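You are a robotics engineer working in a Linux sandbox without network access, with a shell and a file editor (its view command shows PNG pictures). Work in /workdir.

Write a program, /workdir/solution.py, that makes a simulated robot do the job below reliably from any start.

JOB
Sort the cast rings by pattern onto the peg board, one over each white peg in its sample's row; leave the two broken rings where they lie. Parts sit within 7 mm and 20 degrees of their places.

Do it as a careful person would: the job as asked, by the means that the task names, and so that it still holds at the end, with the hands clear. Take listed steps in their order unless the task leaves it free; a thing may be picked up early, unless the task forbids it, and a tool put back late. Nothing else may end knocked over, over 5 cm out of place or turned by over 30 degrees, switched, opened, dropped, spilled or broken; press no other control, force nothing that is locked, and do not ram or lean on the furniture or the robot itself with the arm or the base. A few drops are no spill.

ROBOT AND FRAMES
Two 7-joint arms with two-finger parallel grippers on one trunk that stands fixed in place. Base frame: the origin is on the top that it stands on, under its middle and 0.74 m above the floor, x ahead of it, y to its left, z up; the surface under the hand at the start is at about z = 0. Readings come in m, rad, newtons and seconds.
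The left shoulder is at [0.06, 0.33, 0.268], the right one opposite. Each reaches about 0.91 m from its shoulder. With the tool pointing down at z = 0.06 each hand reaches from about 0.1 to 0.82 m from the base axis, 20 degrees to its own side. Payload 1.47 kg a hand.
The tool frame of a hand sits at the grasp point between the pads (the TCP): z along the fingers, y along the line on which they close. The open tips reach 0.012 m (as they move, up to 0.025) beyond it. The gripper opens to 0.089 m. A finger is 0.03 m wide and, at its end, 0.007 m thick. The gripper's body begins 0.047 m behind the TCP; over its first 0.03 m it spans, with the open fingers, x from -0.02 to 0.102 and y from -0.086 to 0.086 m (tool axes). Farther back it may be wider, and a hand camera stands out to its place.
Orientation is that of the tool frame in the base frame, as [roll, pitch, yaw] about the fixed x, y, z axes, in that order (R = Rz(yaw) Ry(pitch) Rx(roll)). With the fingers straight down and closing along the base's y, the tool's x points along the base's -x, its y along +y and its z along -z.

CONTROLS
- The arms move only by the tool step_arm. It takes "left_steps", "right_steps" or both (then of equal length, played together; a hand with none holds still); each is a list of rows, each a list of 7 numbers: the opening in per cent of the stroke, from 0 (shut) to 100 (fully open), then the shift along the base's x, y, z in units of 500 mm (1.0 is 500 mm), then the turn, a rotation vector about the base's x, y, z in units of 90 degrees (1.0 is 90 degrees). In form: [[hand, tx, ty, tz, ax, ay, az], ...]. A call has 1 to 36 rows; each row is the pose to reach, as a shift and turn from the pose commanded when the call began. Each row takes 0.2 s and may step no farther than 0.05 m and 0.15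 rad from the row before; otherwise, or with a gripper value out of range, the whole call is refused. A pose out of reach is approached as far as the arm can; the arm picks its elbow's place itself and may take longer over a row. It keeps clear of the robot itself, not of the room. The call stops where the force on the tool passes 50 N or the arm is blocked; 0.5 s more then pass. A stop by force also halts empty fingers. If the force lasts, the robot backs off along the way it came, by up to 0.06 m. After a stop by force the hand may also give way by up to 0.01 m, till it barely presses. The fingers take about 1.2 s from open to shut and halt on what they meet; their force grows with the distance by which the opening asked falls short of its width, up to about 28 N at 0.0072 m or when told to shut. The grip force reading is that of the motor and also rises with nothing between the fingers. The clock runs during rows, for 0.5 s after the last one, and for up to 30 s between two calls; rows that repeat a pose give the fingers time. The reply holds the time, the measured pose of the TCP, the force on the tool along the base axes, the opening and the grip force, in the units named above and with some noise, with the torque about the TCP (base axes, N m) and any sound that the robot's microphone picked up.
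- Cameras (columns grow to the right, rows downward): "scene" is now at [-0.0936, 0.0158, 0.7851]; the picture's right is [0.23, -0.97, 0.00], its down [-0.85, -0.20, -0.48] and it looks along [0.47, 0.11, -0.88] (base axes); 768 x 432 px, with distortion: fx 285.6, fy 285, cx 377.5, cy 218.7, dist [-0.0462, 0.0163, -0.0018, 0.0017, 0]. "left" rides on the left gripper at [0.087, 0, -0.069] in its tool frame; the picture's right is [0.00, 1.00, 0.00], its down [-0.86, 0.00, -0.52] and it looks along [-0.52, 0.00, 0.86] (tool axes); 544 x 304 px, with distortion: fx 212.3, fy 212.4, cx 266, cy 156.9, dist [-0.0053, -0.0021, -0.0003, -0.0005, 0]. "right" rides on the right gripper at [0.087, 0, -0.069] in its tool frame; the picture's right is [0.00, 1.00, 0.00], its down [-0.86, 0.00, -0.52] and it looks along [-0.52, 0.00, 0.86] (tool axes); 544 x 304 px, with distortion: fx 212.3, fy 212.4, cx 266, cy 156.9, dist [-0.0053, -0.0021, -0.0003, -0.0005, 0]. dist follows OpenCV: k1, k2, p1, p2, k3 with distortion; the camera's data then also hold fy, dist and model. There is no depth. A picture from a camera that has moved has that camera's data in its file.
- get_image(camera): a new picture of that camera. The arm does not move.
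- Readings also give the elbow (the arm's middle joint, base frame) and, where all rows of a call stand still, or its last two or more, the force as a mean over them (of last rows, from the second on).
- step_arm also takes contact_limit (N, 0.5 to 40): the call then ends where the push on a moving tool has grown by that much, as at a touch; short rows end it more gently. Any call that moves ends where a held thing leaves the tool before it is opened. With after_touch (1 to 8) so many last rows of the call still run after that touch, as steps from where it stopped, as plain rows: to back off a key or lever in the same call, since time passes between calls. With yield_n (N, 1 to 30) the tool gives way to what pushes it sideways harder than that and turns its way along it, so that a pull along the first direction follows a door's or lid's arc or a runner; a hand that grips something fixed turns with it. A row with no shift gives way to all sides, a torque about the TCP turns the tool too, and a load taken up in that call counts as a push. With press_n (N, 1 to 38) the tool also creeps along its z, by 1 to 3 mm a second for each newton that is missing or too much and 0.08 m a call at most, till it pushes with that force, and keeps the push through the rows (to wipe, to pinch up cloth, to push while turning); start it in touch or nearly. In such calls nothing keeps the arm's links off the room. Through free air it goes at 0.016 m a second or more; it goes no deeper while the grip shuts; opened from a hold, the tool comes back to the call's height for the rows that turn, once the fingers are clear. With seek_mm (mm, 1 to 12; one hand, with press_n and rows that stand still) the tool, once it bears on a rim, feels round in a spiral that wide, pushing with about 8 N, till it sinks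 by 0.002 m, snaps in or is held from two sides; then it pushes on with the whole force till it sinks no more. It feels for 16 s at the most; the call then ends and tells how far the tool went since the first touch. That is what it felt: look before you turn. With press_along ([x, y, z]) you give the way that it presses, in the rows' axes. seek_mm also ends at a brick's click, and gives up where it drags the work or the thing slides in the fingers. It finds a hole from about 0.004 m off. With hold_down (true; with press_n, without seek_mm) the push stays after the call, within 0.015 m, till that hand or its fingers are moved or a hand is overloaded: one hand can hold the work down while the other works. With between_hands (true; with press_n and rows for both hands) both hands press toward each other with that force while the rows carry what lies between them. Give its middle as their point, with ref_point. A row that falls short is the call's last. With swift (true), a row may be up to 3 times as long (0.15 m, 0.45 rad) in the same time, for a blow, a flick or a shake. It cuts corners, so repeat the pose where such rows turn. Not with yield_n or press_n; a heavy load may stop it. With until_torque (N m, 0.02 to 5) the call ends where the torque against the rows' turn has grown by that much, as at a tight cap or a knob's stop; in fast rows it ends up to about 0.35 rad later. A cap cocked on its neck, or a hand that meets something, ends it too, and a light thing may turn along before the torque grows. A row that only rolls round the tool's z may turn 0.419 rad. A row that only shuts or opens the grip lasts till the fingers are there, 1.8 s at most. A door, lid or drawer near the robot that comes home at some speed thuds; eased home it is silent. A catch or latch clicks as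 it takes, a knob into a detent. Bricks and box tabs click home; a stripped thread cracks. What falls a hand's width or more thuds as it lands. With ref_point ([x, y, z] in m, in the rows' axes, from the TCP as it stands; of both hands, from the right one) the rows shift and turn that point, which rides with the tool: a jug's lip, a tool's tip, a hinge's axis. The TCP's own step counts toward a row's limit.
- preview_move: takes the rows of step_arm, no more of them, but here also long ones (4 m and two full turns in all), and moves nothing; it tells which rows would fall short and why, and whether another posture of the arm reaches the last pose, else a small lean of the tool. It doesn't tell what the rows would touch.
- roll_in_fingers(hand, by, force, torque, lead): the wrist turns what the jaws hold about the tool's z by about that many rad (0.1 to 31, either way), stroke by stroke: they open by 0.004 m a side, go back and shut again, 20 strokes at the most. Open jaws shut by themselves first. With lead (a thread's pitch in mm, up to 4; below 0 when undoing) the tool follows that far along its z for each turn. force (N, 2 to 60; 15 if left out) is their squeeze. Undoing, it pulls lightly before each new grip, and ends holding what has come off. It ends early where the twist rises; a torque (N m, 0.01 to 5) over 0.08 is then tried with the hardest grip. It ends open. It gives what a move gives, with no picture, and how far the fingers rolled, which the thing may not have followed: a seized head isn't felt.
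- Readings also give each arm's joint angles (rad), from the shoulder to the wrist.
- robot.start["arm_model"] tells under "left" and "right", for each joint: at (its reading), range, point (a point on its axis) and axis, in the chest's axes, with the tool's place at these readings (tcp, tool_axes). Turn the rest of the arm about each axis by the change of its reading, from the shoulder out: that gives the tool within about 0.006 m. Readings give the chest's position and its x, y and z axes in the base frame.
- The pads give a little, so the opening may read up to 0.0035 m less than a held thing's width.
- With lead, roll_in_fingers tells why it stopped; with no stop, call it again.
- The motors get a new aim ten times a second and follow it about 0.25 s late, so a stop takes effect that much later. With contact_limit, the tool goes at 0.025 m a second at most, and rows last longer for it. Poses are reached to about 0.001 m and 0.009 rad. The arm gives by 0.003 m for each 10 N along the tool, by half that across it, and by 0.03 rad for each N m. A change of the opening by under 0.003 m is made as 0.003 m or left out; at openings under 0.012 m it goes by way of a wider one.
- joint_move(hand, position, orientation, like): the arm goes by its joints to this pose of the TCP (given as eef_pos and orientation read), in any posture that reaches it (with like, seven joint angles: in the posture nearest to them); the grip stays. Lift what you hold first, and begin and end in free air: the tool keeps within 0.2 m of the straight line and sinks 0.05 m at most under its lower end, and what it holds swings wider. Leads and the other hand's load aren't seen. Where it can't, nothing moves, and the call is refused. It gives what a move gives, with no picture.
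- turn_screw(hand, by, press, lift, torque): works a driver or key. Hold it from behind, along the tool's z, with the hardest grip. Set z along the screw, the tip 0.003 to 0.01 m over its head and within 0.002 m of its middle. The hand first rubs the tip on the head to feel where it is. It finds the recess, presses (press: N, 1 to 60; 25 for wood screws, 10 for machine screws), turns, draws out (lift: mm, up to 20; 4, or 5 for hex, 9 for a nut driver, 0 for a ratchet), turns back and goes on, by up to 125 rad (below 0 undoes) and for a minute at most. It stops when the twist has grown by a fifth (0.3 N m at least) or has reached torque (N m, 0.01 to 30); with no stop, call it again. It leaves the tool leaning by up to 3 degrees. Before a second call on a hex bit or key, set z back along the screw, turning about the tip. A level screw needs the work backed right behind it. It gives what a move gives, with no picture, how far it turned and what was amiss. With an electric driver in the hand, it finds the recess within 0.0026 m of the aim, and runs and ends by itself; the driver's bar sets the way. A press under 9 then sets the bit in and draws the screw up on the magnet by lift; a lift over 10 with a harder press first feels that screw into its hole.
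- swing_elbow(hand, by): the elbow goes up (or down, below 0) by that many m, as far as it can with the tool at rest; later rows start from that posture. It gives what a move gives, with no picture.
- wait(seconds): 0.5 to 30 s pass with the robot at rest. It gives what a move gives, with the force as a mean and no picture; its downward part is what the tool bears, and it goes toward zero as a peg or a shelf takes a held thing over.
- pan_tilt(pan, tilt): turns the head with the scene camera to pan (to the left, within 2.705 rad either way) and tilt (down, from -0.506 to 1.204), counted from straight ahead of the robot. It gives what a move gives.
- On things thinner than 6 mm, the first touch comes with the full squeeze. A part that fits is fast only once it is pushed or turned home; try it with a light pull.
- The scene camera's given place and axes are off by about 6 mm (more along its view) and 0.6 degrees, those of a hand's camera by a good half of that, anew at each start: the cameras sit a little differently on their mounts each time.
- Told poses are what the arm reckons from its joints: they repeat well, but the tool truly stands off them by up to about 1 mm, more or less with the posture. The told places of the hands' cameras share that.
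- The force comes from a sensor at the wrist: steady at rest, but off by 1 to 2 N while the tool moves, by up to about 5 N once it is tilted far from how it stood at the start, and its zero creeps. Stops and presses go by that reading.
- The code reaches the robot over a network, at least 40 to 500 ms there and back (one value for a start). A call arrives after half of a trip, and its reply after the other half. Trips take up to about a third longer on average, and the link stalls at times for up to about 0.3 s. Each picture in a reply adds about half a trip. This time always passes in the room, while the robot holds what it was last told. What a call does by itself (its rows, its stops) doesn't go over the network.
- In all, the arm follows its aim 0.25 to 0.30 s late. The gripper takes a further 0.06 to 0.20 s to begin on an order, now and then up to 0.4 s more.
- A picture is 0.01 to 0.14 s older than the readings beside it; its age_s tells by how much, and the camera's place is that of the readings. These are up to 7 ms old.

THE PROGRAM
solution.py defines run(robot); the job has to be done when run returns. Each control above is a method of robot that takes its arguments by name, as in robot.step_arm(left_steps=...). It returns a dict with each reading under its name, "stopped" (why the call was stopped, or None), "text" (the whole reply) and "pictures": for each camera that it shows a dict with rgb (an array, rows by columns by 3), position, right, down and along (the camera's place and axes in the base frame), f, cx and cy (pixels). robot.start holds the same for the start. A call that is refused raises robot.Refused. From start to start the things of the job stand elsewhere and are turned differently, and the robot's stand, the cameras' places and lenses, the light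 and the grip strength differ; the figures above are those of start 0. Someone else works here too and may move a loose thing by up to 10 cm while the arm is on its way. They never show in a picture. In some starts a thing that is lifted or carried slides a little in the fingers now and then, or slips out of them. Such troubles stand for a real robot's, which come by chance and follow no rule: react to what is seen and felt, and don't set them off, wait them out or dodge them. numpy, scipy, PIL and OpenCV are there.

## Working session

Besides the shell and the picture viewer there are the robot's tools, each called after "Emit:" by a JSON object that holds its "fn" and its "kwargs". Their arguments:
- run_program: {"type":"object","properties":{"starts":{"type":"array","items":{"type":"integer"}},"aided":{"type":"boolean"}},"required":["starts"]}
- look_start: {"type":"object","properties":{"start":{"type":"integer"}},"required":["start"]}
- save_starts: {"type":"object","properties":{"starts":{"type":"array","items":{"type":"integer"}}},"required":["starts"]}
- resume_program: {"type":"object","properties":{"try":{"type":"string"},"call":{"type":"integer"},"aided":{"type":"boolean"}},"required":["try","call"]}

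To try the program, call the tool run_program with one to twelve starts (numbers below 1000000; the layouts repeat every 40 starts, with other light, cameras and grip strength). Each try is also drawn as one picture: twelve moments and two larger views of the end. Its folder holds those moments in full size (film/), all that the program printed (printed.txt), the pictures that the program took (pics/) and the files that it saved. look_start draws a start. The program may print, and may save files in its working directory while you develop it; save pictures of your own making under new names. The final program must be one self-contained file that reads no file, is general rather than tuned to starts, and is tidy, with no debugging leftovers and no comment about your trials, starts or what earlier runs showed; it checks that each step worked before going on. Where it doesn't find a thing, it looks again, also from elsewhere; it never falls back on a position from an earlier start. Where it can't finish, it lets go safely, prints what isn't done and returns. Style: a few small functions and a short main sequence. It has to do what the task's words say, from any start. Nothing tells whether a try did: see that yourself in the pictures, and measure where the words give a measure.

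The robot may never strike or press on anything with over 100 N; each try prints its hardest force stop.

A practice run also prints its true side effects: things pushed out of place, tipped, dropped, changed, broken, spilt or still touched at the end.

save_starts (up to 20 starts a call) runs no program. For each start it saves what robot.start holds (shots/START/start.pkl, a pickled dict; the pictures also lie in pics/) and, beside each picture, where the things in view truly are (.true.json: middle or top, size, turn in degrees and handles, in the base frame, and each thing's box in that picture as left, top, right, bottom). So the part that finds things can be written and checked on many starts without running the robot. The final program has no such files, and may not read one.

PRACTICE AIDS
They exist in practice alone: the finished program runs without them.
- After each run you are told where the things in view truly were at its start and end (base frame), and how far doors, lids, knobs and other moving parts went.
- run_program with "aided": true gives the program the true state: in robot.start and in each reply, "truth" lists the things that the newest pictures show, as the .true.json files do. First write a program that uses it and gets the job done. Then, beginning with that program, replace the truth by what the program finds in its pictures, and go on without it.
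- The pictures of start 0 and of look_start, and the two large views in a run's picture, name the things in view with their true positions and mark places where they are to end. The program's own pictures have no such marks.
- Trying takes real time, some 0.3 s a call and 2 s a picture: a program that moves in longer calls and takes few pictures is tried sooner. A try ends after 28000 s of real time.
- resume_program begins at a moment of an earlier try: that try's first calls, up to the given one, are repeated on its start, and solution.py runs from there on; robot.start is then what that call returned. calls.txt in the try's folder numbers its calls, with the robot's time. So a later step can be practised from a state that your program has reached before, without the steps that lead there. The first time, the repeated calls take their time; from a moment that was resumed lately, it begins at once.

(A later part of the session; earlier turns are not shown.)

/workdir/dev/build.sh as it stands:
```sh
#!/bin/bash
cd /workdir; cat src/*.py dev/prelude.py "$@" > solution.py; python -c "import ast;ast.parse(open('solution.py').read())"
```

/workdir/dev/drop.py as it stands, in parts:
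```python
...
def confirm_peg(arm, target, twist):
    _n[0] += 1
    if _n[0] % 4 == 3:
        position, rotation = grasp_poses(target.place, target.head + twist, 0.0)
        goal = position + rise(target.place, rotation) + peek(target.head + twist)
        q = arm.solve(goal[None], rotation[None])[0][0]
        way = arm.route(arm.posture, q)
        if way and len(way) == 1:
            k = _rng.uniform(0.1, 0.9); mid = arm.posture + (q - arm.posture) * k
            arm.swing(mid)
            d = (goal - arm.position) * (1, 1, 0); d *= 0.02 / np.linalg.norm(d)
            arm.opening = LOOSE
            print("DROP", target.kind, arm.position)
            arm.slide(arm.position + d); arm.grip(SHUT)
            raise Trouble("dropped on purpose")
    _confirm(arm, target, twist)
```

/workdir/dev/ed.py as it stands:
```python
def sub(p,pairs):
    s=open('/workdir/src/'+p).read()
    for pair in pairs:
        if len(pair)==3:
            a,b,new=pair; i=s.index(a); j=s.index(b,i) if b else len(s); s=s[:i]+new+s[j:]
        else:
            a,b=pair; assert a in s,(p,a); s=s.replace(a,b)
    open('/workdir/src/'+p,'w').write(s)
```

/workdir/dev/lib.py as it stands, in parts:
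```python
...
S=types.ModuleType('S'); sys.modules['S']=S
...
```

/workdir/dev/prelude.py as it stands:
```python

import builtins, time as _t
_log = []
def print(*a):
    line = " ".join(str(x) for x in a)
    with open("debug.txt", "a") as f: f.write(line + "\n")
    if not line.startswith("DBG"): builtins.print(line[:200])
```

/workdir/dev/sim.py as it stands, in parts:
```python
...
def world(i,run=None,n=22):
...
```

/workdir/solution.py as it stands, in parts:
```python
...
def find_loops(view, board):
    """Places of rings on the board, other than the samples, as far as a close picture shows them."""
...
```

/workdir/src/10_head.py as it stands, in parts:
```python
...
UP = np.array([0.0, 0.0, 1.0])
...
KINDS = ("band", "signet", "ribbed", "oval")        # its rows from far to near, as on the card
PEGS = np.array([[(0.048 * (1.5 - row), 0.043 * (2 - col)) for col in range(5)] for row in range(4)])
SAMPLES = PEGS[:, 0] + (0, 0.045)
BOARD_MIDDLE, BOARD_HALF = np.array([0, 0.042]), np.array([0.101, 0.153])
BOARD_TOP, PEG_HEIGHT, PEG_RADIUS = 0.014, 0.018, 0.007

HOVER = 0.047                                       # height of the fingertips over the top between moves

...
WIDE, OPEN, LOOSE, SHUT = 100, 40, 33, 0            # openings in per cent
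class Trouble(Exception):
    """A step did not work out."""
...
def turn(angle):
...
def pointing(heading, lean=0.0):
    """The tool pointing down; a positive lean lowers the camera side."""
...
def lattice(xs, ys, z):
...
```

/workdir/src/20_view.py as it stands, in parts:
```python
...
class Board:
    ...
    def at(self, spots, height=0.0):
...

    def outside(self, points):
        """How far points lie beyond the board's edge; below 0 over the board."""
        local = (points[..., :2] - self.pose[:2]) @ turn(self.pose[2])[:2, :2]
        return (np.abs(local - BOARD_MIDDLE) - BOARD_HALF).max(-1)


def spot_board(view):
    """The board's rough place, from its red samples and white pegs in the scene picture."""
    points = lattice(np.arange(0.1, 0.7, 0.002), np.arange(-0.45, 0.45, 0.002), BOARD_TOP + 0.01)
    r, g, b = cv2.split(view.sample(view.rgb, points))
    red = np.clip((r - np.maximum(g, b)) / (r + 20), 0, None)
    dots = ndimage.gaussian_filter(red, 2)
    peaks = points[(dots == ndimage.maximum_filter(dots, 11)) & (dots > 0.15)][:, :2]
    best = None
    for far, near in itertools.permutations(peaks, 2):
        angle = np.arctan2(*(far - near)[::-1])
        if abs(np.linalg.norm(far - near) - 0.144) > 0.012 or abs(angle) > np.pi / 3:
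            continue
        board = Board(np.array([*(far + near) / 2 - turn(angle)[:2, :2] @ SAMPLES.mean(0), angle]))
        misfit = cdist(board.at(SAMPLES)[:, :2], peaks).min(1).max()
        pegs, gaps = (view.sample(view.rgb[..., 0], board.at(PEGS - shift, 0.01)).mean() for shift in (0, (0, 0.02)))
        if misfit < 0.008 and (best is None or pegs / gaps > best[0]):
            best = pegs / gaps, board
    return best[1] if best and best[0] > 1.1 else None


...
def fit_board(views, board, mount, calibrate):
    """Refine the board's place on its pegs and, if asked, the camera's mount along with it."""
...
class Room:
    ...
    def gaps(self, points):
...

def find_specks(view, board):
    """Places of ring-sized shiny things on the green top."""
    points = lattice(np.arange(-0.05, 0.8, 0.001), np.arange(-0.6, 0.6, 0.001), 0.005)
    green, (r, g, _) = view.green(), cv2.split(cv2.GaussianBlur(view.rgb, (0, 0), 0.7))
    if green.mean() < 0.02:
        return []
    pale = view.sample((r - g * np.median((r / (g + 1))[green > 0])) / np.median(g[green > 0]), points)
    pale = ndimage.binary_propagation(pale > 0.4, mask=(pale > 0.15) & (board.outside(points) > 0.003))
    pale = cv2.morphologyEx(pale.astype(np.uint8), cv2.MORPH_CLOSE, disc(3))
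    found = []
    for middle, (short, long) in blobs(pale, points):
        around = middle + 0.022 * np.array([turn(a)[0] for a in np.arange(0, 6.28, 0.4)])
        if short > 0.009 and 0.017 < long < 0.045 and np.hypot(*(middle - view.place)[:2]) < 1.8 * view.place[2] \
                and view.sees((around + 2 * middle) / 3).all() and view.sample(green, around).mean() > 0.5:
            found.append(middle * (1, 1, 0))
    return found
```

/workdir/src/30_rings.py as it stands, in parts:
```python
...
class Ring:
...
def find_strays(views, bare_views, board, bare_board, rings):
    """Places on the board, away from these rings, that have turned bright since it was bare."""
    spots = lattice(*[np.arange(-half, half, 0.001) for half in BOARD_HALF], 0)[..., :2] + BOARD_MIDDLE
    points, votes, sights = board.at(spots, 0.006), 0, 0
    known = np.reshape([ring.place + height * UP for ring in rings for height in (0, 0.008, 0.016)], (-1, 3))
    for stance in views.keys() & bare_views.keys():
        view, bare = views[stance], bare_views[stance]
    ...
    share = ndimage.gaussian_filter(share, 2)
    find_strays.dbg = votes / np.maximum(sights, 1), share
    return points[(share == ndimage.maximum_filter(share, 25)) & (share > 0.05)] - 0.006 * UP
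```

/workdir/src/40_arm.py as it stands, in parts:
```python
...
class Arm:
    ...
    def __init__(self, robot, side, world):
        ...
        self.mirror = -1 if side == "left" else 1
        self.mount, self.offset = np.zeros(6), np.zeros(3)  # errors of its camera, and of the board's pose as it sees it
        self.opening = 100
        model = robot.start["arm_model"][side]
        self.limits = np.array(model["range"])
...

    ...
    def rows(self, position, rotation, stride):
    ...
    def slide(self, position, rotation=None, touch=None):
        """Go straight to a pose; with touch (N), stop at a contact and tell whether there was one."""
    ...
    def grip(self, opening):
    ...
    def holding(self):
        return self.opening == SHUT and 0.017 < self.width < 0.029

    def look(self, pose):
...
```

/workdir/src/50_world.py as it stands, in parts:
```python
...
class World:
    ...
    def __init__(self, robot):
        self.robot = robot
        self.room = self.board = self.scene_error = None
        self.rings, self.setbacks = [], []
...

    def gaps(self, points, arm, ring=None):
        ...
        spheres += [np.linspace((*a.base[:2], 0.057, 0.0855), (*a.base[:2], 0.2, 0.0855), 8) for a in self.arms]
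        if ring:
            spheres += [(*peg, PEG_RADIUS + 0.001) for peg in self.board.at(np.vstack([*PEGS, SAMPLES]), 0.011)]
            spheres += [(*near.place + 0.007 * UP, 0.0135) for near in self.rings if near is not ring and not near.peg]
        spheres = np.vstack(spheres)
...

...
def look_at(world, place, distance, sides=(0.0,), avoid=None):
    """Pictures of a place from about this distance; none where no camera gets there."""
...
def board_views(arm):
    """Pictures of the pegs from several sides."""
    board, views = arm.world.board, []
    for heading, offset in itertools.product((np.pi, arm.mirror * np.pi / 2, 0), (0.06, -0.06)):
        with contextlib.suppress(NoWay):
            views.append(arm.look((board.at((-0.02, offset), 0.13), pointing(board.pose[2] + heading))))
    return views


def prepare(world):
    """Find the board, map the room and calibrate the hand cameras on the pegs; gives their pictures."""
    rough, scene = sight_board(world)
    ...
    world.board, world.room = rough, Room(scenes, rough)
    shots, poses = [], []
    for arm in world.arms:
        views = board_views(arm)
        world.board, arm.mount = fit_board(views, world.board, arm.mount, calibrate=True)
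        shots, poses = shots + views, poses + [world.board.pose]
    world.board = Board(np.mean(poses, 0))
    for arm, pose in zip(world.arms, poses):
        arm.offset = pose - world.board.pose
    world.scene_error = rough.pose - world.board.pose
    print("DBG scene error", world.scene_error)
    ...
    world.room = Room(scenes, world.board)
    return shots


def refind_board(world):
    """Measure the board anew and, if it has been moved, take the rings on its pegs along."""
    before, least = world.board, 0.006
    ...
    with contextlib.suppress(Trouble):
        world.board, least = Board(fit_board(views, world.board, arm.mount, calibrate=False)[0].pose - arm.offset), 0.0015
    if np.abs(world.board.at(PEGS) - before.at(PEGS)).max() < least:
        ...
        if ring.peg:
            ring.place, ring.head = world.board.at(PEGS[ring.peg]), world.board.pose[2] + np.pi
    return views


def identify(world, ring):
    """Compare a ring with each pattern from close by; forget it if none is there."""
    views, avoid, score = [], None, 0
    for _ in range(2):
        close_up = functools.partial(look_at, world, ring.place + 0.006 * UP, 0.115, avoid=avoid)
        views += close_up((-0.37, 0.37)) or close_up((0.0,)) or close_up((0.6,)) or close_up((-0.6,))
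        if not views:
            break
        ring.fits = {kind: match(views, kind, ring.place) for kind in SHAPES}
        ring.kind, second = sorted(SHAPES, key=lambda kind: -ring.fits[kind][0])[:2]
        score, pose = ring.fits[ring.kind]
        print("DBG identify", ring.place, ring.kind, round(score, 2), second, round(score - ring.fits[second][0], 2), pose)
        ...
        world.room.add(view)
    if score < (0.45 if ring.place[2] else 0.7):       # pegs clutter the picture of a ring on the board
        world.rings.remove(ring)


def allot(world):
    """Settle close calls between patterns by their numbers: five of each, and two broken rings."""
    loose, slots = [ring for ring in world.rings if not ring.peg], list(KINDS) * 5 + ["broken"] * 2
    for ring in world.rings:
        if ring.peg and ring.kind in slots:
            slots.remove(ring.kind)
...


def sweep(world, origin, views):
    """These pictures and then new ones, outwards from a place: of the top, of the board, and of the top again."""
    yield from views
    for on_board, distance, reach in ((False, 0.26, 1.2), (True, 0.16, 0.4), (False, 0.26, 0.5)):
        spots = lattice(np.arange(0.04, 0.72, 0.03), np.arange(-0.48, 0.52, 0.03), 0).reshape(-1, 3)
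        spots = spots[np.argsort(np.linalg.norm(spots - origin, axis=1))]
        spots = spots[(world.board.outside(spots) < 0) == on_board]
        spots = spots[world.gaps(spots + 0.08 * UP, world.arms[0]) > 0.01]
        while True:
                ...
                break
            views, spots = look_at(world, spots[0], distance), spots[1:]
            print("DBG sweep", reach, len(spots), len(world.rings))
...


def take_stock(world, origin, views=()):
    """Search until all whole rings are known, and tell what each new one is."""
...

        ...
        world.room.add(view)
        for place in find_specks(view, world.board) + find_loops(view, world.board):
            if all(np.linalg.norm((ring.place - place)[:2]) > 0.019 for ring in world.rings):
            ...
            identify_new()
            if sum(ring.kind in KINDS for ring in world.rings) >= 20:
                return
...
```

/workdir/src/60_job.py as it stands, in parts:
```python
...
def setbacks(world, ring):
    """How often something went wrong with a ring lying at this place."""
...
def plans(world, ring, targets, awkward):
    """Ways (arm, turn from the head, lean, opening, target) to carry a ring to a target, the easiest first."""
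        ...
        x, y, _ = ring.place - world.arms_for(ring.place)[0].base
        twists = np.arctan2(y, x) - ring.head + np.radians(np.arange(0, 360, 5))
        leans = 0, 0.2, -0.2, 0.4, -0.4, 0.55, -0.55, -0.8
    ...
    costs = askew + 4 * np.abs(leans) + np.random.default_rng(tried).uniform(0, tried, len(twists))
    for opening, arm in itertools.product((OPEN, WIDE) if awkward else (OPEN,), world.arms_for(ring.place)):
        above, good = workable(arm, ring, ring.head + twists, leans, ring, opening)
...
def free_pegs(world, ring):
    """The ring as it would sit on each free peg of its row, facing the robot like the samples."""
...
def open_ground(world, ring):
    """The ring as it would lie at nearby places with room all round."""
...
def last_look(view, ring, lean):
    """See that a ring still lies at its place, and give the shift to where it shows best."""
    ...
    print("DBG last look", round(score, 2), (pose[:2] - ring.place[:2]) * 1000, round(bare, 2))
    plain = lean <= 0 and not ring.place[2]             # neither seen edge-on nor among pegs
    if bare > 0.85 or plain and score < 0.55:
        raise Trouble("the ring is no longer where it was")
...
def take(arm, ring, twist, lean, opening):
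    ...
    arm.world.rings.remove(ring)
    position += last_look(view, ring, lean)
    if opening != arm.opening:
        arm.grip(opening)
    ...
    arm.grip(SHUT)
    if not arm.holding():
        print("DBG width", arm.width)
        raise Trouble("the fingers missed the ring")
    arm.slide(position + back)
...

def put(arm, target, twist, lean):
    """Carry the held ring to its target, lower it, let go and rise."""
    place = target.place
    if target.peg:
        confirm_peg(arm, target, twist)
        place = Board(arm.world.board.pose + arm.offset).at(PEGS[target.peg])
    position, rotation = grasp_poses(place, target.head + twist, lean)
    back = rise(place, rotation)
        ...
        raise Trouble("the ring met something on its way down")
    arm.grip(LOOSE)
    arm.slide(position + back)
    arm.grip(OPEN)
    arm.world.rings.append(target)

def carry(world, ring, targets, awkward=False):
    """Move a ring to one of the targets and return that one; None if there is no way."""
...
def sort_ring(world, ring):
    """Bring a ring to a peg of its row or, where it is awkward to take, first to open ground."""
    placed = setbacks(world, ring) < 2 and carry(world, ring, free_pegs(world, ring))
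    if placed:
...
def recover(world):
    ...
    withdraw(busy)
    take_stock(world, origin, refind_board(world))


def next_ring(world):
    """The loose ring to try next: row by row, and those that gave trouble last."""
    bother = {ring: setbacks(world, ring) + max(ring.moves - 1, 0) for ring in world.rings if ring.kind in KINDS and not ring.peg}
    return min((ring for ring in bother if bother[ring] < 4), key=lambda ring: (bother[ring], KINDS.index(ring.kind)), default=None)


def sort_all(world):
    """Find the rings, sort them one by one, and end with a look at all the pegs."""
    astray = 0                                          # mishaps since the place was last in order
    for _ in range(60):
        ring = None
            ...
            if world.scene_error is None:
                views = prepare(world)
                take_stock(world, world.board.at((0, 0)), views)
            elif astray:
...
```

```bash
cd /workdir && python - <<'E'
import sys; sys.path.insert(0,'dev')
from ed import sub
sub('10_head.py',[('''PEGS = np.array(''','''STRAY = "stray"                                     # a ring that has fallen so that its pattern cannot be told
WHOLE = KINDS + (STRAY,)
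PITCH = 0.048, 0.043
PEGS = np.array('''),("(0.048 * (1.5 - row), 0.043 * (2 - col))","np.multiply(PITCH, (1.5 - row, 2 - col))")])
sub('20_view.py',[('''def find_specks(view, board):''','''def find_specks(view, board, height=0.005):'''),("np.arange(-0.6, 0.6, 0.001), 0.005)","np.arange(-0.6, 0.6, 0.001), height)"),
('''    def outside(self, points):
        """How far points lie beyond the board's edge; below 0 over the board."""
        local = (points[..., :2] - self.pose[:2]) @ turn(self.pose[2])[:2, :2]
        return (np.abs(local - BOARD_MIDDLE) - BOARD_HALF).max(-1)
''','''    def local(self, points):
        return (points[..., :2] - self.pose[:2]) @ turn(self.pose[2])[:2, :2]

    def outside(self, points):
        """How far points lie beyond the board's edge; below 0 over the board."""
        return (np.abs(self.local(points) - BOARD_MIDDLE) - BOARD_HALF).max(-1)

    def grip_place(self, place):
        """Where to aim for a ring on the board: at the peg that it is on, or along a lane between two rows."""
        x, y = self.local(place)
        peg, lane = min(PEGS.reshape(-1, 2), key=lambda peg: np.hypot(*peg - (x, y))), round(x / PITCH[0]) * PITCH[0]
        return self.at(peg if np.hypot(*peg - (x, y)) < 0.006 else (lane if abs(x - lane) < 0.013 else x, y))
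''')])
sub('30_rings.py',[("    find_strays.dbg = votes / np.maximum(sights, 1), share\n",""),("(share > 0.05)] - 0.006 * UP","(share > 0.11)]"),
("    points, votes, sights = board.at(spots, 0.006), 0, 0\n","    points, (votes, sights) = board.at(spots, 0.006), np.zeros((2, *spots.shape[:2]))\n")])
sub('40_arm.py',[("0.017 < self.width < 0.029","0.002 < self.width < 0.029"),
("        self.opening = 100\n","        self.opening, self.bare_views = WIDE, {}\n")])
sub('50_world.py',[("self.room = self.board = self.scene_error = None","self.room = self.board = self.bare_board = self.scene_error = None"),
("board, views = arm.world.board, []","board, views = arm.world.board, {}"),
("views.append(arm.look((board.at((-0.02, offset), 0.13), pointing(board.pose[2] + heading))))","views[heading, offset] = arm.look((board.at((-0.02, offset), 0.13), pointing(board.pose[2] + heading)))"),
('''hand cameras on the pegs; gives their pictures."""''','''hand cameras on the pegs."""'''),
('''    shots, poses = [], []
''','''    world.scene_error = rough''','''    poses = []
    for arm in world.arms:
        arm.bare_views = board_views(arm)
        world.board, arm.mount = fit_board(arm.bare_views.values(), world.board, arm.mount, calibrate=True)
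        poses.append(world.board.pose)
    world.board = world.bare_board = Board(np.mean(poses, 0))
    for arm, pose in zip(world.arms, poses):
        arm.offset = pose - world.board.pose
'''),("    return shots\n",""),
('''def refind_board(world):
    """Measure the board anew and, if it has been moved, take the rings on its pegs along."""''','''def refind_board(world):
    """Measure the board anew and take the rings on its pegs along; gives the arm that looked, and its pictures."""'''),
("fit_board(views, world.board, arm.mount, calibrate=False)","fit_board(views.values(), world.board, arm.mount, calibrate=False)"),
('''world.board.pose[2] + np.pi
    return views
''','''world.board.pose[2] + np.pi
    return arm, views


def note_strays(world, arm, views):
    """Find what lies astray on the board; the rings on the pegs right beside it will have to make room."""
    world.rings = [ring for ring in world.rings if ring.peg or not ring.place[2]]
    for place in find_strays(views, arm.bare_views, world.board, world.bare_board, world.rings):
        stray = Ring(world.board.grip_place(place), world.board.pose[2], STRAY)
        print("DBG stray", place, stray.place)
        for ring in world.rings:
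            if np.linalg.norm(ring.place - stray.place) < 0.04:
                ring.peg = None
        world.rings.append(stray)
'''),
('''    """Compare a ring with each pattern from close by; forget it if none is there."""
    views, avoid, score = [], None, 0
''','''    """Compare a ring with each pattern from close by; if none fits, it stands on its edge or it is no ring."""
    views, avoid, score, first = [], None, 0, ring.place
'''),
('''    if score < (0.45 if''','''def allot''','''    if score >= 0.7:
        return
    specks = [speck for view in views for speck in find_specks(view, world.board, 0.011) if np.linalg.norm(speck - first) < 0.02]
    print("DBG specks", specks)
    if len(specks) >= 2 and world.setbacks:
        ring.kind, ring.fits, ring.place = STRAY, None, np.median(specks, 0)
    else:
        world.rings.remove(ring)


'''),
('''    loose, slots = [ring for ring in world.rings if not ring.peg], list(KINDS) * 5 + ["broken"] * 2
    for ring in world.rings:
        if ring.peg and ring.kind in slots:''','''    loose, slots = [ring for ring in world.rings if ring.fits], list(KINDS) * 5 + ["broken"] * 2
    for ring in world.rings:
        if not ring.fits and ring.kind in slots:'''),
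('''    """These pictures and then new ones, outwards from a place: of the top, of the board, and of the top again."""
    yield from views
    for on_board, distance, reach in ((False, 0.26, 1.2), (True, 0.16, 0.4), (False, 0.26, 0.5)):''','''    """These pictures and then new ones of the top, outwards from a place: first slanting ones, then steep ones."""
    yield from views
    for reach in (1.2, 0.5):'''),
("spots = spots[(world.board.outside(spots) < 0) == on_board]\n        spots = spots[world.gaps(spots + 0.08 * UP, world.arms[0]) > 0.01]",
 "spots = spots[(world.board.outside(spots) > 0) & (world.gaps(spots + 0.08 * UP, world.arms[0]) > 0.01)]"),
("look_at(world, spots[0], distance), spots[1:]","look_at(world, spots[0], 0.26), spots[1:]"),
("def take_stock(world, origin, views=()):","def take_stock(world, origin, views):"),
("find_specks(view, world.board) + find_loops(view, world.board):","find_specks(view, world.board):"),
("sum(ring.kind in KINDS for ring in world.rings) >= 20","sum(ring.kind in WHOLE for ring in world.rings) >= 20")])
sub('60_job.py',[
("itertools.product((OPEN, WIDE) if awkward else (OPEN,),","itertools.product((OPEN, WIDE) if awkward and not ring.place[2] else (OPEN,),"),
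('''    position += last_look(view, ring, lean)
''','''    if ring.kind != STRAY and not ring.place[2]:
        position += last_look(view, ring, lean)
'''),
('''    plain = lean <= 0 and not ring.place[2]             # neither seen edge-on nor among pegs
    if bare > 0.85 or plain and score < 0.55:''','''    if bare > 0.85 or lean <= 0 and score < 0.55:       # a lowered camera sees the ring nearly edge-on'''),
('''    if not arm.holding():
        print("DBG width", arm.width)''','''    print("DBG width", arm.width)
    if not arm.holding() or ring.place[2] and abs(arm.width - 2 * PEG_RADIUS) < 0.0015:'''),
('''    arm.grip(LOOSE)
    arm.slide(position + back)
    arm.grip(OPEN)
''','''    on_edge = arm.width < 0.017
    arm.grip(LOOSE)
    if on_edge:
        tip_over(arm, target)
    arm.slide(arm.position + back)
    arm.grip(OPEN)
'''),
('''def put(arm, target''','''def tip_over(arm, ring):
    """Push over a ring that stands on its edge between the open fingers."""
    arm.slide(arm.position + 0.013 * UP)
    arm.slide(arm.position + 0.026 * arm.rotation[:, 1], touch=3)
    ring.place = ring.place + 0.015 * arm.rotation[:, 1] * (1, 1, 0)


def put(arm, target'''),
('''    placed = setbacks(world, ring) < 2 and carry(world, ring, free_pegs(world, ring))''',
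 '''    plain = ring.kind != STRAY and not ring.place[2] and setbacks(world, ring) < 2
    placed = plain and carry(world, ring, free_pegs(world, ring))'''),
('''    take_stock(world, origin, refind_board(world))''','''    arm, views = refind_board(world)
    note_strays(world, arm, views)
    take_stock(world, origin, views.values())'''),
('''def next_ring''','''def sort_all''','''def next_ring(world):
    """The loose ring to try next: those on the board first, then row by row, and those that gave trouble last."""
    bother = {ring: setbacks(world, ring) + max(ring.moves - 1, 0) for ring in world.rings if ring.kind in WHOLE and not ring.peg}
    return min((ring for ring in bother if bother[ring] < 4), default=None,
               key=lambda ring: (not ring.place[2], bother[ring], WHOLE.index(ring.kind)))


'''),
('''                views = prepare(world)
                take_stock(world, world.board.at((0, 0)), views)''','''                prepare(world)
                take_stock(world, world.board.at((0, 0)), [view for arm in world.arms for view in arm.bare_views.values()])'''),
("for _ in range(60):","for _ in range(80):")])
E
sed -n '/^def take(/,/^def confirm/p' src/60_job.py; grep -n "holding()" src/*.py | wc -l
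```

```text
def take(arm, ring, twist, lean, opening):
    """Pick a ring up."""
    position, rotation = grasp_poses(ring.place, ring.head + twist, lean)
    back = rise(ring.place, rotation)
    view = arm.look((position + back, rotation))
    print("DBG take", arm.side, ring.kind, ring.place, round(np.degrees(twist)), lean, opening)
    arm.world.rings.remove(ring)
    if ring.kind != STRAY and not ring.place[2]:
        position += last_look(view, ring, lean)
    if opening != arm.opening:
        arm.grip(opening)
    arm.slide(position + 0.4 * back)
    if arm.slide(position, touch=3) and arm.measured[2] > position[2] + 0.002:
        raise Trouble("something is under the fingers")
    arm.grip(SHUT)
    print("DBG width", arm.width)
    if not arm.holding() or ring.place[2] and abs(arm.width - 2 * PEG_RADIUS) < 0.0015:
        raise Trouble("the fingers missed the ring")
    arm.slide(position + back)
    if not arm.holding():
        raise Trouble("the ring slipped out")


def confirm_peg(arm, target, twist):
6
```

```bash
cd /workdir && python - <<'E'
import sys; sys.path.insert(0,'dev')
from ed import sub
sub('10_head.py',[("HOVER = 0.047 ","EDGE_ON = 0.017                                     # a ring held at a smaller opening stands on its edge\nHOVER = 0.047 ")])
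sub('60_job.py',[("on_edge = arm.width < 0.017","on_edge = arm.width < EDGE_ON"),
('''    if target.peg:
        confirm_peg''','''    if target.peg:
        if arm.width < EDGE_ON:
            raise Trouble("the ring has turned in the fingers")
        confirm_peg''')])
E
sed -i 's/_n\[0\] % 4 == 3/_n[0] % 3 == 2 and _n[0] < 24/; s/_rng.uniform(0.1, 0.9)/_rng.uniform(0.3, 0.95)/' dev/drop.py; dev/build.sh dev/drop.py; python -m pyflakes solution.py 2>/dev/null | head
```

```text
(no output)
```

Emit:
{"fn": "run_program", "kwargs": {"starts": [52,50]}}

```text
start 52: the program ran to its end; ended at 1886 s after 961 calls; force stops 0; side effects: none; picture: runs/028_start52/film.png
truly, at the start (base frame, m): cast band ring middle [0.304, 0.301, 0.003], turned 161.0 degrees; cast band ring middle [0.184, 0.322, 0.003], turned 52.0 degrees; cast band ring middle [0.299, 0.245, 0.003], turned -44.0 degrees; cast band ring middle [0.354, 0.299, 0.003], turned 18.0 degrees; cast band ring middle [0.607, 0.232, 0.003], turned 5.0 degrees; cast signet ring middle [0.346, 0.18, 0.003], turned -115.0 degrees; cast signet ring middle [0.587, -0.302, 0.003], turned 81.0 degrees; cast signet ring middle [0.308, -0.351, 0.003], turned -18.0 degrees; cast signet ring middle [0.491, -0.284, 0.003], turned -43.0 degrees; cast signet ring middle [0.403, 0.253, 0.003], turned -121.0 degrees; cast ribbed ring middle [0.246, 0.122, 0.004], turned -1.0 degrees; cast ribbed ring middle [0.406, -0.2, 0.004], turned 148.0 degrees; cast ribbed ring middle [0.467, 0.182, 0.004], turned -138.0 degrees; cast ribbed ring middle [0.273, -0.214, 0.004], turned -153.0 degrees; cast ribbed ring middle [0.422, -0.264, 0.004], turned -54.0 degrees; cast oval ring middle [0.213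, -0.236, 0.006], turned -144.0 degrees
truly, at the end (base frame, m): cast band ring middle [0.45, -0.01, 0.017], turned -177.0 degrees; cast band ring middle [0.451, -0.095, 0.017], turned -180.0 degrees; cast band ring middle [0.451, 0.034, 0.017], turned -180.0 degrees; cast band ring middle [0.45, -0.139, 0.017], turned -179.0 degrees; cast band ring middle [0.452, -0.053, 0.017], turned 179.0 degrees; cast signet ring middle [0.402, 0.033, 0.017], turned -180.0 degrees; cast signet ring middle [0.402, -0.138, 0.017], turned -180.0 degrees; cast signet ring middle [0.4, -0.095, 0.017], turned -178.0 degrees; cast ribbed ring middle [0.356, -0.009, 0.018], turned -177.0 degrees; cast ribbed ring middle [0.355, -0.138, 0.018], turned 179.0 degrees; cast ribbed ring middle [0.354, 0.035, 0.018], turned -177.0 degrees; cast ribbed ring middle [0.354, -0.051, 0.018], turned -180.0 degrees; cast ribbed ring middle [0.354, -0.095, 0.018], turned -173.0 degrees; cast oval ring middle [0.306, -0.096, 0.02], turned 177.0 degrees; cast oval ring middle [0.307, -0.053, 0.02], turned 176.0 degrees; cast oval ring middle [0.308, -0.138, 0.02], turned 178.0 degrees
DROP band [0.4782 0.0014 0.0786]
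Looking again: dropped on purpose.
DROP signet [0.4383 0.007  0.0753]
Looking again: dropped on purpose.
DROP ribbed [ 0.3759 -0.1604  0.0723]
Looking again: dropped on purpose.
DROP ribbed [ 0.3989 -0.2108  0.0723]
Looking again: dropped on purpose.
DROP ribbed [ 0.3376 -0.107   0.0763]
Looking again: dropped on purpose.
DROP oval [0.3301 0.0944 0.0722]
Looking again: dropped on purpose.
Looking again: something is under the fingers.
Looking again: something is under the fingers.
Looking again: something is under the fingers.
Looking again: something is under the fingers.
Looking again: something is under the fingers.
band: 5 of 5 rings on their pegs
signet: 5 of 5 rings on their pegs
ribbed: 5 of 5 rings on their pegs
oval: 4 of 5 rings on their pegs - not done

start 50: the program ran to its end; ended at 1596 s after 843 calls; force stops 0; side effects: none; picture: runs/028_start50/film.png
truly, at the start (base frame, m): cast band ring middle [0.394, 0.314, 0.003], turned -29.0 degrees; cast band ring middle [0.221, 0.284, 0.003], turned -85.0 degrees; cast band ring middle [0.125, 0.186, 0.003], turned 21.0 degrees; cast band ring middle [0.356, 0.249, 0.003], turned 27.0 degrees; cast band ring middle [0.441, 0.245, 0.003], turned -170.0 degrees; cast signet ring middle [0.112, 0.065, 0.003], turned -125.0 degrees; cast signet ring middle [0.507, -0.327, 0.003], turned 99.0 degrees; cast signet ring middle [0.28, -0.422, 0.003], turned -64.0 degrees; cast signet ring middle [0.457, -0.321, 0.003], turned -69.0 degrees; cast signet ring middle [0.298, 0.201, 0.003], turned -134.0 degrees; cast ribbed ring middle [0.195, 0.04, 0.004], turned 18.0 degrees; cast ribbed ring middle [0.351, -0.254, 0.004], turned 137.0 degrees; cast ribbed ring middle [0.393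, 0.134, 0.004], turned -144.0 degrees; cast ribbed ring middle [0.168, -0.354, 0.004], turned -169.0 degrees; cast ribbed ring middle [0.365, -0.362, 0.004], turned -53.0 degrees; cast oval ring middle [0.205, -0.291, 0.006], turned -140.0 degrees
truly, at the end (base frame, m): cast band ring middle [0.401, -0.06, 0.017], turned -179.0 degrees; cast band ring middle [0.401, -0.19, 0.017], turned 179.0 degrees; cast band ring middle [0.403, -0.146, 0.017], turned -180.0 degrees; cast band ring middle [0.4, -0.017, 0.017], turned -180.0 degrees; cast band ring middle [0.401, -0.103, 0.017], turned -179.0 degrees; cast signet ring middle [0.353, -0.06, 0.017], turned 180.0 degrees; cast signet ring middle [0.353, -0.103, 0.017], turned -180.0 degrees; cast signet ring middle [0.353, -0.189, 0.017], turned -179.0 degrees; cast signet ring middle [0.353, -0.146, 0.017], turned -180.0 degrees; cast signet ring middle [0.352, -0.017, 0.017], turned -180.0 degrees; cast ribbed ring middle [0.285, -0.037, 0.018], turned 160.0 degrees; cast ribbed ring middle [0.305, -0.188, 0.018], turned 176.0 degrees; cast ribbed ring middle [0.306, -0.103, 0.018], turned -178.0 degrees; cast ribbed ring middle [0.359, -0.361, 0.004], turned -132.0 degrees; cast ribbed ring middle [0.306, -0.146, 0.018], turned -171.0 degrees; cast oval ring middle [0.151, -0.091, 0.006], turned 39.0 degrees
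DROP ribbed [ 0.2492 -0.009   0.0797]
Looking again: dropped on purpose.
Looking again: no hand gets at the ring.
Looking again: no hand gets at the ring.
Looking again: no hand gets at the ring.
Looking again: no hand gets at the ring.
DROP ribbed [ 0.3578 -0.2655  0.0726]
Looking again: dropped on purpose.
DROP oval [ 0.2312 -0.1822  0.0731]
Looking again: dropped on purpose.
band: 5 of 5 rings on their pegs
signet: 5 of 5 rings on their pegs
ribbed: 3 of 5 rings on their pegs - not done
oval: 3 of 5 rings on their pegs - not done
```

```bash
cd /workdir; cat > dev/rec.sh <<'E'
awk '/^DROP/{p=1} /DBG seated/{p=0} p' $1/debug.txt | grep -v "walls\|scene board\|DBG board\|last look\|posture off\|DBG aim\|dropped on\|DBG stop\|DBG put" | awk '/sweep/{n++; next} {if(n)print "  sweeps",n; n=0; print}' | sed 's/^DBG //; s/  */ /g' | cut -c1-${2:-75} | awk '!(/^(Looking|stray)/ && s[$0]++)'
E
bash dev/rec.sh runs/028_start52 | tail -22; echo; bash dev/rec.sh runs/028_start50 | head -14; tail -12 runs/028_start50/debug.txt | cut -c1-150
```

```text
width 0.0224
DROP ribbed [ 0.3989 -0.2108 0.0723]
identify [ 0.3926 -0.1924 0. ] ribbed 0.94 signet 0.08 [ 0.3928 -0.1918 0. 
take left ribbed [0.2461 0.1215 0. ] 0 0.0 40
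width 0.0224
DROP ribbed [ 0.3376 -0.107 0.0763]
stray [ 0.3358 -0.0873 0.02 ] [ 0.3318 -0.0873 0.014 ]
take right stray [ 0.3318 -0.0873 0.014 ] 182 0.0 40
width 0.0224
identify [ 0.21 -0.09 0. ] ribbed 0.88 signet 0.04 [ 0.2153 -0.089 0. 3.261
identify [ 0.2153 -0.089 0. ] ribbed 0.9 band 0.13 [ 0.2152 -0.0894 0. 3.24
take right ribbed [ 0.3928 -0.1918 0. ] 180 0.0 40
width 0.0224
DROP oval [0.3301 0.0944 0.0722]
stray [0.3281 0.0937 0.02 ] [0.3321 0.0937 0.014 ]
take left stray [0.3321 0.0937 0.014 ] -1 0.0 40
Looking again: something is under the fingers.
take left stray [0.3321 0.0937 0.014 ] -1 0.0 40
take left stray [0.3321 0.0937 0.014 ] -1 0.0 40
take left stray [0.3321 0.0937 0.014 ] 179 0.0 40
take right oval [ 0.3984 -0.3593 0. ] 180 0.0 40
width 0.0241

DROP ribbed [ 0.2492 -0.009 0.0797]
stray [ 0.2845 -0.0381 0.02 ] [ 0.2815 -0.0381 0.014 ]
Looking again: no hand gets at the ring.
take right ribbed [ 0.3516 -0.2543 0. ] 180 0.0 40
width 0.0224
DROP ribbed [ 0.3578 -0.2655 0.0726]
stray [ 0.2845 -0.0371 0.02 ] [ 0.2815 -0.0371 0.014 ]
identify [ 0.3586 -0.26 0. ] ribbed 0.92 broken 0.12 [ 0.3583 -0.2583 0. 4.
take right ribbed [ 0.1697 -0.3538 0. ] -179 0.55 40
width 0.0224
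identify [ 0.3 -0.36 0. ] ribbed 0.92 broken 0.12 [ 0.3 -0.3617 0. 4.1139]
take right ribbed [ 0.3583 -0.2583 0. ] 180 0.0 40
width 0.0227
DROP oval [ 0.2312 -0.1822 0.0731]
DBG seated (1, 3) 1.0
DBG seated (1, 2) 1.0
DBG seated (2, 4) 1.0
DBG seated (2, 3) 1.0
DBG seated (2, 2) 1.0
DBG seated (3, 2) 1.0
DBG seated (3, 3) 1.0
DBG seated (3, 4) 1.0
band: 5 of 5 rings on their pegs
signet: 5 of 5 rings on their pegs
ribbed: 3 of 5 rings on their pegs - not done
oval: 3 of 5 rings on their pegs - not done
```

```bash
cd /workdir && python - <<'E'
import sys; sys.path.insert(0,'dev')
from ed import sub
sub('10_head.py',[('''PITCH = 0.048, 0.043\n''',''),("np.multiply(PITCH, (1.5 - row, 2 - col))","(0.048 * (1.5 - row), 0.043 * (2 - col))")])
sub('20_view.py',[('''    def local(self, points):''','''

def spot_board''','''    def outside(self, points):
        """How far points lie beyond the board's edge; below 0 over the board."""
        local = (points[..., :2] - self.pose[:2]) @ turn(self.pose[2])[:2, :2]
        return (np.abs(local - BOARD_MIDDLE) - BOARD_HALF).max(-1)
''')])
sub('50_world.py',[('''def note_strays''','''def identify''','''def note_stray(world, place):
    """Aim at a ring among the pegs so that the fingers have most room; rings still in their way have to come off."""
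    board, seated = world.board, [ring for ring in world.rings if ring.peg]
    heads, shifts = lattice(board.pose[2] + np.radians(np.arange(0, 180, 15)), np.arange(-12, 13) / 1000, 0).reshape(-1, 3).T[:2]
    aims = place * (1, 1, 0) + BOARD_TOP * UP + turn(heads)[..., 0] * shifts[:, None]

    def finger_gaps(spots):
        local = np.abs((board.at(np.reshape(spots, (-1, 2))) - aims[:, None]) @ turn(heads))[..., :2]
        return np.linalg.norm(np.maximum(np.abs(local - (0, 0.02)) - (0.015, 0.009), 0), axis=2)

    room = np.minimum(finger_gaps(PEGS).min(1) - PEG_RADIUS, finger_gaps(SAMPLES).min(1) - RING_RADIUS)
    in_way = finger_gaps([PEGS[ring.peg] for ring in seated]) < RING_RADIUS
    best = np.argmax(np.minimum(room, 0.002) - 0.05 * np.abs(shifts) - 0.0003 * in_way.sum(1))
    print("DBG stray", place, aims[best], np.degrees(heads[best]), shifts[best], room[best], in_way[best].sum())
    for ring in itertools.compress(seated, in_way[best]):
        ring.peg = None
    world.rings.append(Ring(aims[best], heads[best], STRAY))


'''),
("(*peg, PEG_RADIUS + 0.001) for peg","(*peg, PEG_RADIUS + margin) for peg"),
("        if ring:\n","        if ring:\n            margin = -0.001 if ring.place[2] else 0.001  # the hand's spheres are wider than its fingers\n"),
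("0.007 * UP, 0.0135)","0.007 * UP, RING_RADIUS)")])
sub('10_head.py',[("EDGE_ON = ","RING_RADIUS = 0.0135\nEDGE_ON = ")])
sub('60_job.py',[('''    note_strays(world, arm, views)
''','''    world.rings = [ring for ring in world.rings if ring.peg or not ring.place[2]]
    for place in find_strays(views, arm.bare_views, world.board, world.bare_board, world.rings):
        note_stray(world, place)
'''),
("twists = np.arctan2(y, x) - ring.head + np.radians(np.arange(0, 360, 5))","twists = np.radians(np.arange(0, 360, 5)) + (0 if ring.place[2] else np.arctan2(y, x) - ring.head)")])
E
cat > dev/b.py <<'E'
from sim import *
w=world(50,'runs/028_start50'); B=w.board; loose=list(w.rings)[:8]
rng=np.random.default_rng(0); n=0
while n<14:
    xy=rng.uniform((-0.09,-0.1),(0.09,0.18)); allp=np.vstack([*S.PEGS,S.SAMPLES]); d=np.linalg.norm(allp-xy,axis=1).min()
    if d<0.02: continue
    n+=1; w.rings=loose+[S.Ring(B.at(S.PEGS[r,c]),B.pose[2]+np.pi,S.KINDS[r],(r,c)) for r in range(4) for c in range(5) if np.linalg.norm(S.PEGS[r,c]-xy)>0.025]
    S.note_stray(w,B.at(xy,0.006)); res=[]
    for ring in [r for r in w.rings if r.place[2] and not r.peg]:
        pl=next(S.plans(w,ring,S.open_ground(w,ring),True),None); res.append(pl and (ring.kind,pl[0].side,round(np.degrees(pl[1])),pl[2]))
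        if pl: w.rings.remove(ring)
    print(xy,res)
E
python dev/b.py | grep -v "walls\|card" | sed 's/np.float64//g; s/^DBG stray.*\] //' | paste - - | cut -c1-230
```

```text
89.88540844097383 0.006 0.0020715616377621152 0	[0.056 0.156] [('stray', 'left', 0, (0.0))]
89.88540844097383 0.0 0.0023202786605750845 0	[0.008 0.162] [('stray', 'left', 0, (0.0))]
44.88540844097383 0.01 0.0025717938230576517 1	[ 0.057 -0.099] [('signet', 'right', 0, (0.0)), ('stray', 'right', 180, (0.0))]
119.88540844097383 -0.009 0.002319498894116502 2	[-0.036  0.018] [('ribbed', 'right', 230, (0.0)), ('oval', 'right', 0, (0.0)), ('stray', 'right', 0, (0.0))]
-0.11459155902616465 -0.012 0.0029024591938166073 1	[-0.085 -0.065] [('oval', 'right', 15, (0.0)), ('stray', 'right', 180, (0.0))]
14.885408440973833 0.0 0.00226007313360292 0	[0.089 0.175] [('stray', 'left', 180, (0.0))]
-0.11459155902616465 -0.005 0.001563778045630646 3	[ 0.005 -0.013] [('signet', 'right', 170, (0.0)), ('ribbed', 'right', 165, (0.0)), ('ribbed', 'right', 195, (0.0)), ('stray', 'right', 180, (0.0))]
89.88540844097383 0.012 0.0015565936177200732 0	[-0.003  0.149] [('stray', 'left', 0, (0.0))]
149.88540844097386 0.008 0.0019935125065785346 3	[-0.049  0.074] [('ribbed', 'right', 180, (0.0)), ('oval', 'right', 165, (0.0)), ('oval', 'right', 0, (-0.2)), ('stray', 'right', 180, (0.0))]
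149.88540844097386 -0.01 0.0025194048443242323 1	[ 0.052 -0.033] [('band', 'right', 45, (0.0)), ('stray', 'right', 0, (0.0))]
-0.11459155902616465 0.0 0.006467906438510379 0	[-0.048 -0.085] [('stray', 'right', 180, (0.0))]
89.88540844097383 0.0 0.004291670941819417 0	[-0.054  0.164] [('stray', 'left', 180, (0.0))]
89.88540844097383 0.0 0.003526325998563477 0	[0.023 0.16 ] [('stray', 'left', 0, (0.0))]
44.88540844097383 0.0 0.006539422192427339 0	[-0.011  0.167] [('stray', 'left', 0, (0.0))]
```

```bash
cd /workdir && dev/build.sh dev/drop.py
```

```text
(no output)
```

Emit:
{"fn": "run_program", "kwargs": {"starts": [50,57,51]}}

```text
start 50: the program ran to its end; ended at 1923 s after 995 calls; force stops 0; side effects: none; picture: runs/029_start50/film.png
truly, at the start (base frame, m): cast band ring middle [0.394, 0.314, 0.003], turned -29.0 degrees; cast band ring middle [0.221, 0.284, 0.003], turned -85.0 degrees; cast band ring middle [0.125, 0.186, 0.003], turned 21.0 degrees; cast band ring middle [0.356, 0.249, 0.003], turned 27.0 degrees; cast band ring middle [0.441, 0.245, 0.003], turned -170.0 degrees; cast signet ring middle [0.112, 0.065, 0.003], turned -125.0 degrees; cast signet ring middle [0.507, -0.327, 0.003], turned 99.0 degrees; cast signet ring middle [0.28, -0.422, 0.003], turned -64.0 degrees; cast signet ring middle [0.457, -0.321, 0.003], turned -69.0 degrees; cast signet ring middle [0.298, 0.201, 0.003], turned -134.0 degrees; cast ribbed ring middle [0.195, 0.04, 0.004], turned 18.0 degrees; cast ribbed ring middle [0.351, -0.254, 0.004], turned 137.0 degrees; cast ribbed ring middle [0.393, 0.134, 0.004], turned -144.0 degrees; cast ribbed ring middle [0.168, -0.354, 0.004], turned -169.0 degrees; cast ribbed ring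 middle [0.365, -0.362, 0.004], turned -53.0 degrees; cast oval ring middle [0.205, -0.291, 0.006], turned -140.0 degrees
truly, at the end (base frame, m): cast band ring middle [0.401, -0.104, 0.017], turned -180.0 degrees; cast band ring middle [0.401, -0.19, 0.017], turned 179.0 degrees; cast band ring middle [0.402, -0.146, 0.017], turned -179.0 degrees; cast band ring middle [0.4, -0.017, 0.017], turned -180.0 degrees; cast band ring middle [0.403, -0.061, 0.017], turned 180.0 degrees; cast signet ring middle [0.353, -0.06, 0.017], turned -177.0 degrees; cast signet ring middle [0.352, -0.103, 0.017], turned 178.0 degrees; cast signet ring middle [0.353, -0.188, 0.017], turned 180.0 degrees; cast signet ring middle [0.354, -0.146, 0.017], turned 179.0 degrees; cast signet ring middle [0.353, -0.016, 0.017], turned 180.0 degrees; cast ribbed ring middle [0.305, -0.018, 0.018], turned -177.0 degrees; cast ribbed ring middle [0.305, -0.188, 0.018], turned 176.0 degrees; cast ribbed ring middle [0.305, -0.061, 0.018], turned -178.0 degrees; cast ribbed ring middle [0.305, -0.145, 0.018], turned -178.0 degrees; cast ribbed ring middle [0.306, -0.103, 0.018], turned 178.0 degrees; cast oval ring middle [0.257, -0.189, 0.02], turned -180.0 degrees
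DROP ribbed [ 0.3169 -0.2042  0.0726]
Looking again: dropped on purpose.
DROP ribbed [ 0.354  -0.0383  0.0742]
Looking again: dropped on purpose.
DROP ribbed [ 0.2973 -0.1853  0.0727]
Looking again: dropped on purpose.
DROP ribbed [ 0.314  -0.2132  0.0746]
Looking again: dropped on purpose.
DROP oval [ 0.3054 -0.1775  0.0739]
Looking again: dropped on purpose.
band: 5 of 5 rings on their pegs
signet: 5 of 5 rings on their pegs
ribbed: 5 of 5 rings on their pegs
oval: 5 of 5 rings on their pegs

start 57: the program ran to its end; ended at 2286 s after 1121 calls; force stops 0; side effects: none; picture: runs/029_start57/film.png
truly, at the start (base frame, m): cast band ring middle [0.267, 0.356, 0.003], turned -79.0 degrees; cast band ring middle [0.159, 0.355, 0.003], turned 85.0 degrees; cast band ring middle [0.174, 0.239, 0.003], turned 49.0 degrees; cast band ring middle [0.37, 0.273, 0.003], turned -22.0 degrees; cast band ring middle [0.466, 0.264, 0.003], turned 70.0 degrees; cast signet ring middle [0.115, 0.083, 0.003], turned -150.0 degrees; cast signet ring middle [0.431, -0.336, 0.003], turned 98.0 degrees; cast signet ring middle [0.191, -0.347, 0.003], turned -65.0 degrees; cast signet ring middle [0.434, -0.264, 0.003], turned -62.0 degrees; cast signet ring middle [0.26, 0.199, 0.003], turned -129.0 degrees; cast ribbed ring middle [0.32, 0.182, 0.004], turned 19.0 degrees; cast ribbed ring middle [0.375, -0.202, 0.004], turned 141.0 degrees; cast ribbed ring middle [0.443, 0.185, 0.004], turned -141.0 degrees; cast ribbed ring middle [0.248, -0.23, 0.004], turned -159.0 degrees; cast ribbed ring middle [0.374, -0.268, 0.004], turned -46.0 degrees; cast oval ring middle [0.13, -0.157, 0.006], turned -105.0 degrees
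truly, at the end (base frame, m): cast signet ring middle [0.352, -0.139, 0.017], turned 180.0 degrees; cast signet ring middle [0.352, -0.052, 0.017], turned -178.0 degrees; cast signet ring middle [0.352, -0.095, 0.017], turned 179.0 degrees; cast ribbed ring middle [0.305, -0.009, 0.018], turned 178.0 degrees; cast ribbed ring middle [0.304, -0.096, 0.018], turned -178.0 degrees; cast ribbed ring middle [0.304, 0.034, 0.018], turned 179.0 degrees; cast ribbed ring middle [0.304, -0.137, 0.018], turned -171.0 degrees; cast ribbed ring middle [0.305, -0.052, 0.018], turned 179.0 degrees; cast oval ring middle [0.256, -0.052, 0.02], turned -180.0 degrees; cast oval ring middle [0.257, -0.095, 0.02], turned 179.0 degrees; cast oval ring middle [0.256, -0.138, 0.02], turned -180.0 degrees; cast oval ring middle [0.258, 0.035, 0.02], turned 179.0 degrees; cast oval ring middle [0.155, 0.057, 0.012], turned 52.0 degrees; broken ring middle [0.316, -0.266, 0.004], turned 98.0 degrees; head insert middle [0.359, -0.468, 0.022], turned 0.0 degrees; ring core middle [0.413, -0.468, 0.023], turned -90.0 degrees
DROP band [0.3917 0.0858 0.1105]
Looking again: dropped on purpose.
DROP signet [ 0.3549 -0.1416  0.0725]
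Looking again: dropped on purpose.
DROP ribbed [0.3317 0.0317 0.0749]
Looking again: dropped on purpose.
DROP ribbed [ 0.3358 -0.1117  0.0734]
Looking again: dropped on purpose.
DROP oval [0.2618 0.0729 0.0723]
Looking again: dropped on purpose.
DROP oval [ 0.1994 -0.0841  0.0781]
Looking again: dropped on purpose.
DROP band [0.3991 0.1008 0.0852]
Looking again: dropped on purpose.
band: 5 of 5 rings on their pegs
signet: 5 of 5 rings on their pegs
ribbed: 5 of 5 rings on their pegs
oval: 4 of 5 rings on their pegs - not done

start 51: the program ran to its end; ended at 5896 s after 2875 calls; force stops 0; side effects: none; picture: runs/029_start51/film.png
truly, at the start (base frame, m): cast band ring middle [0.4, 0.264, 0.003], turned -172.0 degrees; cast band ring middle [0.232, 0.264, 0.003], turned -59.0 degrees; cast band ring middle [0.291, 0.265, 0.003], turned -175.0 degrees; cast band ring middle [0.331, 0.244, 0.003], turned 4.0 degrees; cast band ring middle [0.445, 0.315, 0.003], turned 87.0 degrees; cast signet ring middle [0.178, 0.117, 0.003], turned -175.0 degrees; cast signet ring middle [0.529, -0.354, 0.003], turned 72.0 degrees; cast signet ring middle [0.265, -0.378, 0.003], turned -23.0 degrees; cast signet ring middle [0.43, -0.301, 0.003], turned -99.0 degrees; cast signet ring middle [0.241, 0.135, 0.003], turned -141.0 degrees; cast ribbed ring middle [0.318, 0.139, 0.004], turned 40.0 degrees; cast ribbed ring middle [0.352, -0.257, 0.004], turned 134.0 degrees; cast ribbed ring middle [0.426, 0.185, 0.004], turned -146.0 degrees; cast ribbed ring middle [0.272, -0.329, 0.004], turned -164.0 degrees; cast ribbed ring middle [0.372, -0.321, 0.004], turned -43.0 degrees; cast oval ring middle [0.151, -0.263, 0.006], turned -110.0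 degrees
truly, at the end (base frame, m): cast band ring middle [0.373, -0.054, 0.017], turned -173.0 degrees; cast band ring middle [0.382, -0.139, 0.017], turned -173.0 degrees; cast band ring middle [0.377, -0.096, 0.017], turned -173.0 degrees; cast band ring middle [0.368, -0.012, 0.017], turned -171.0 degrees; cast signet ring middle [0.323, -0.059, 0.017], turned -177.0 degrees; cast signet ring middle [0.337, -0.187, 0.017], turned -168.0 degrees; cast signet ring middle [0.411, -0.277, 0.003], turned 48.0 degrees; cast signet ring middle [0.33, -0.145, 0.017], turned -173.0 degrees; cast signet ring middle [0.318, -0.016, 0.017], turned -174.0 degrees; cast ribbed ring middle [0.271, -0.02, 0.018], turned -165.0 degrees; cast ribbed ring middle [0.29, -0.192, 0.018], turned -176.0 degrees; cast ribbed ring middle [0.276, -0.064, 0.018], turned -158.0 degrees; cast ribbed ring middle [0.285, -0.15, 0.018], turned -176.0 degrees; cast ribbed ring middle [0.279, -0.107, 0.018], turned -177.0 degrees; cast oval ring middle [0.23, -0.112, 0.02], turned -175.0 degrees; cast oval ring middle [0.405, -0.253, 0.006], turned 178.0 degrees
DROP band [0.3841 0.0435 0.0948]
Looking again: dropped on purpose.
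DROP band [ 0.4175 -0.1219  0.097 ]
Looking again: dropped on purpose.
DROP band [ 0.4382 -0.2781  0.0723]
Looking again: dropped on purpose.
Looking again: the ring met something on its way down.
DROP signet [ 0.3681 -0.2091  0.0737]
Looking again: dropped on purpose.
DROP signet [ 0.411  -0.2721  0.0728]
Looking again: dropped on purpose.
DROP ribbed [ 0.3461 -0.224   0.0726]
Looking again: dropped on purpose.
DROP oval [0.2773 0.0377 0.0726]
Looking again: dropped on purpose.
Looking again: the ring met something on its way down.
Looking again: something is under the fingers.
DROP band [ 0.4097 -0.2286  0.0724]
Looking again: dropped on purpose.
Looking again: the ring is no longer where it was.
Looking again: something is under the fingers.
Looking again: something is under the fingers.
band: 5 of 5 rings on their pegs
signet: 4 of 5 rings on their pegs - not done
ribbed: 5 of 5 rings on their pegs
oval: 4 of 5 rings on their pegs - not done
```

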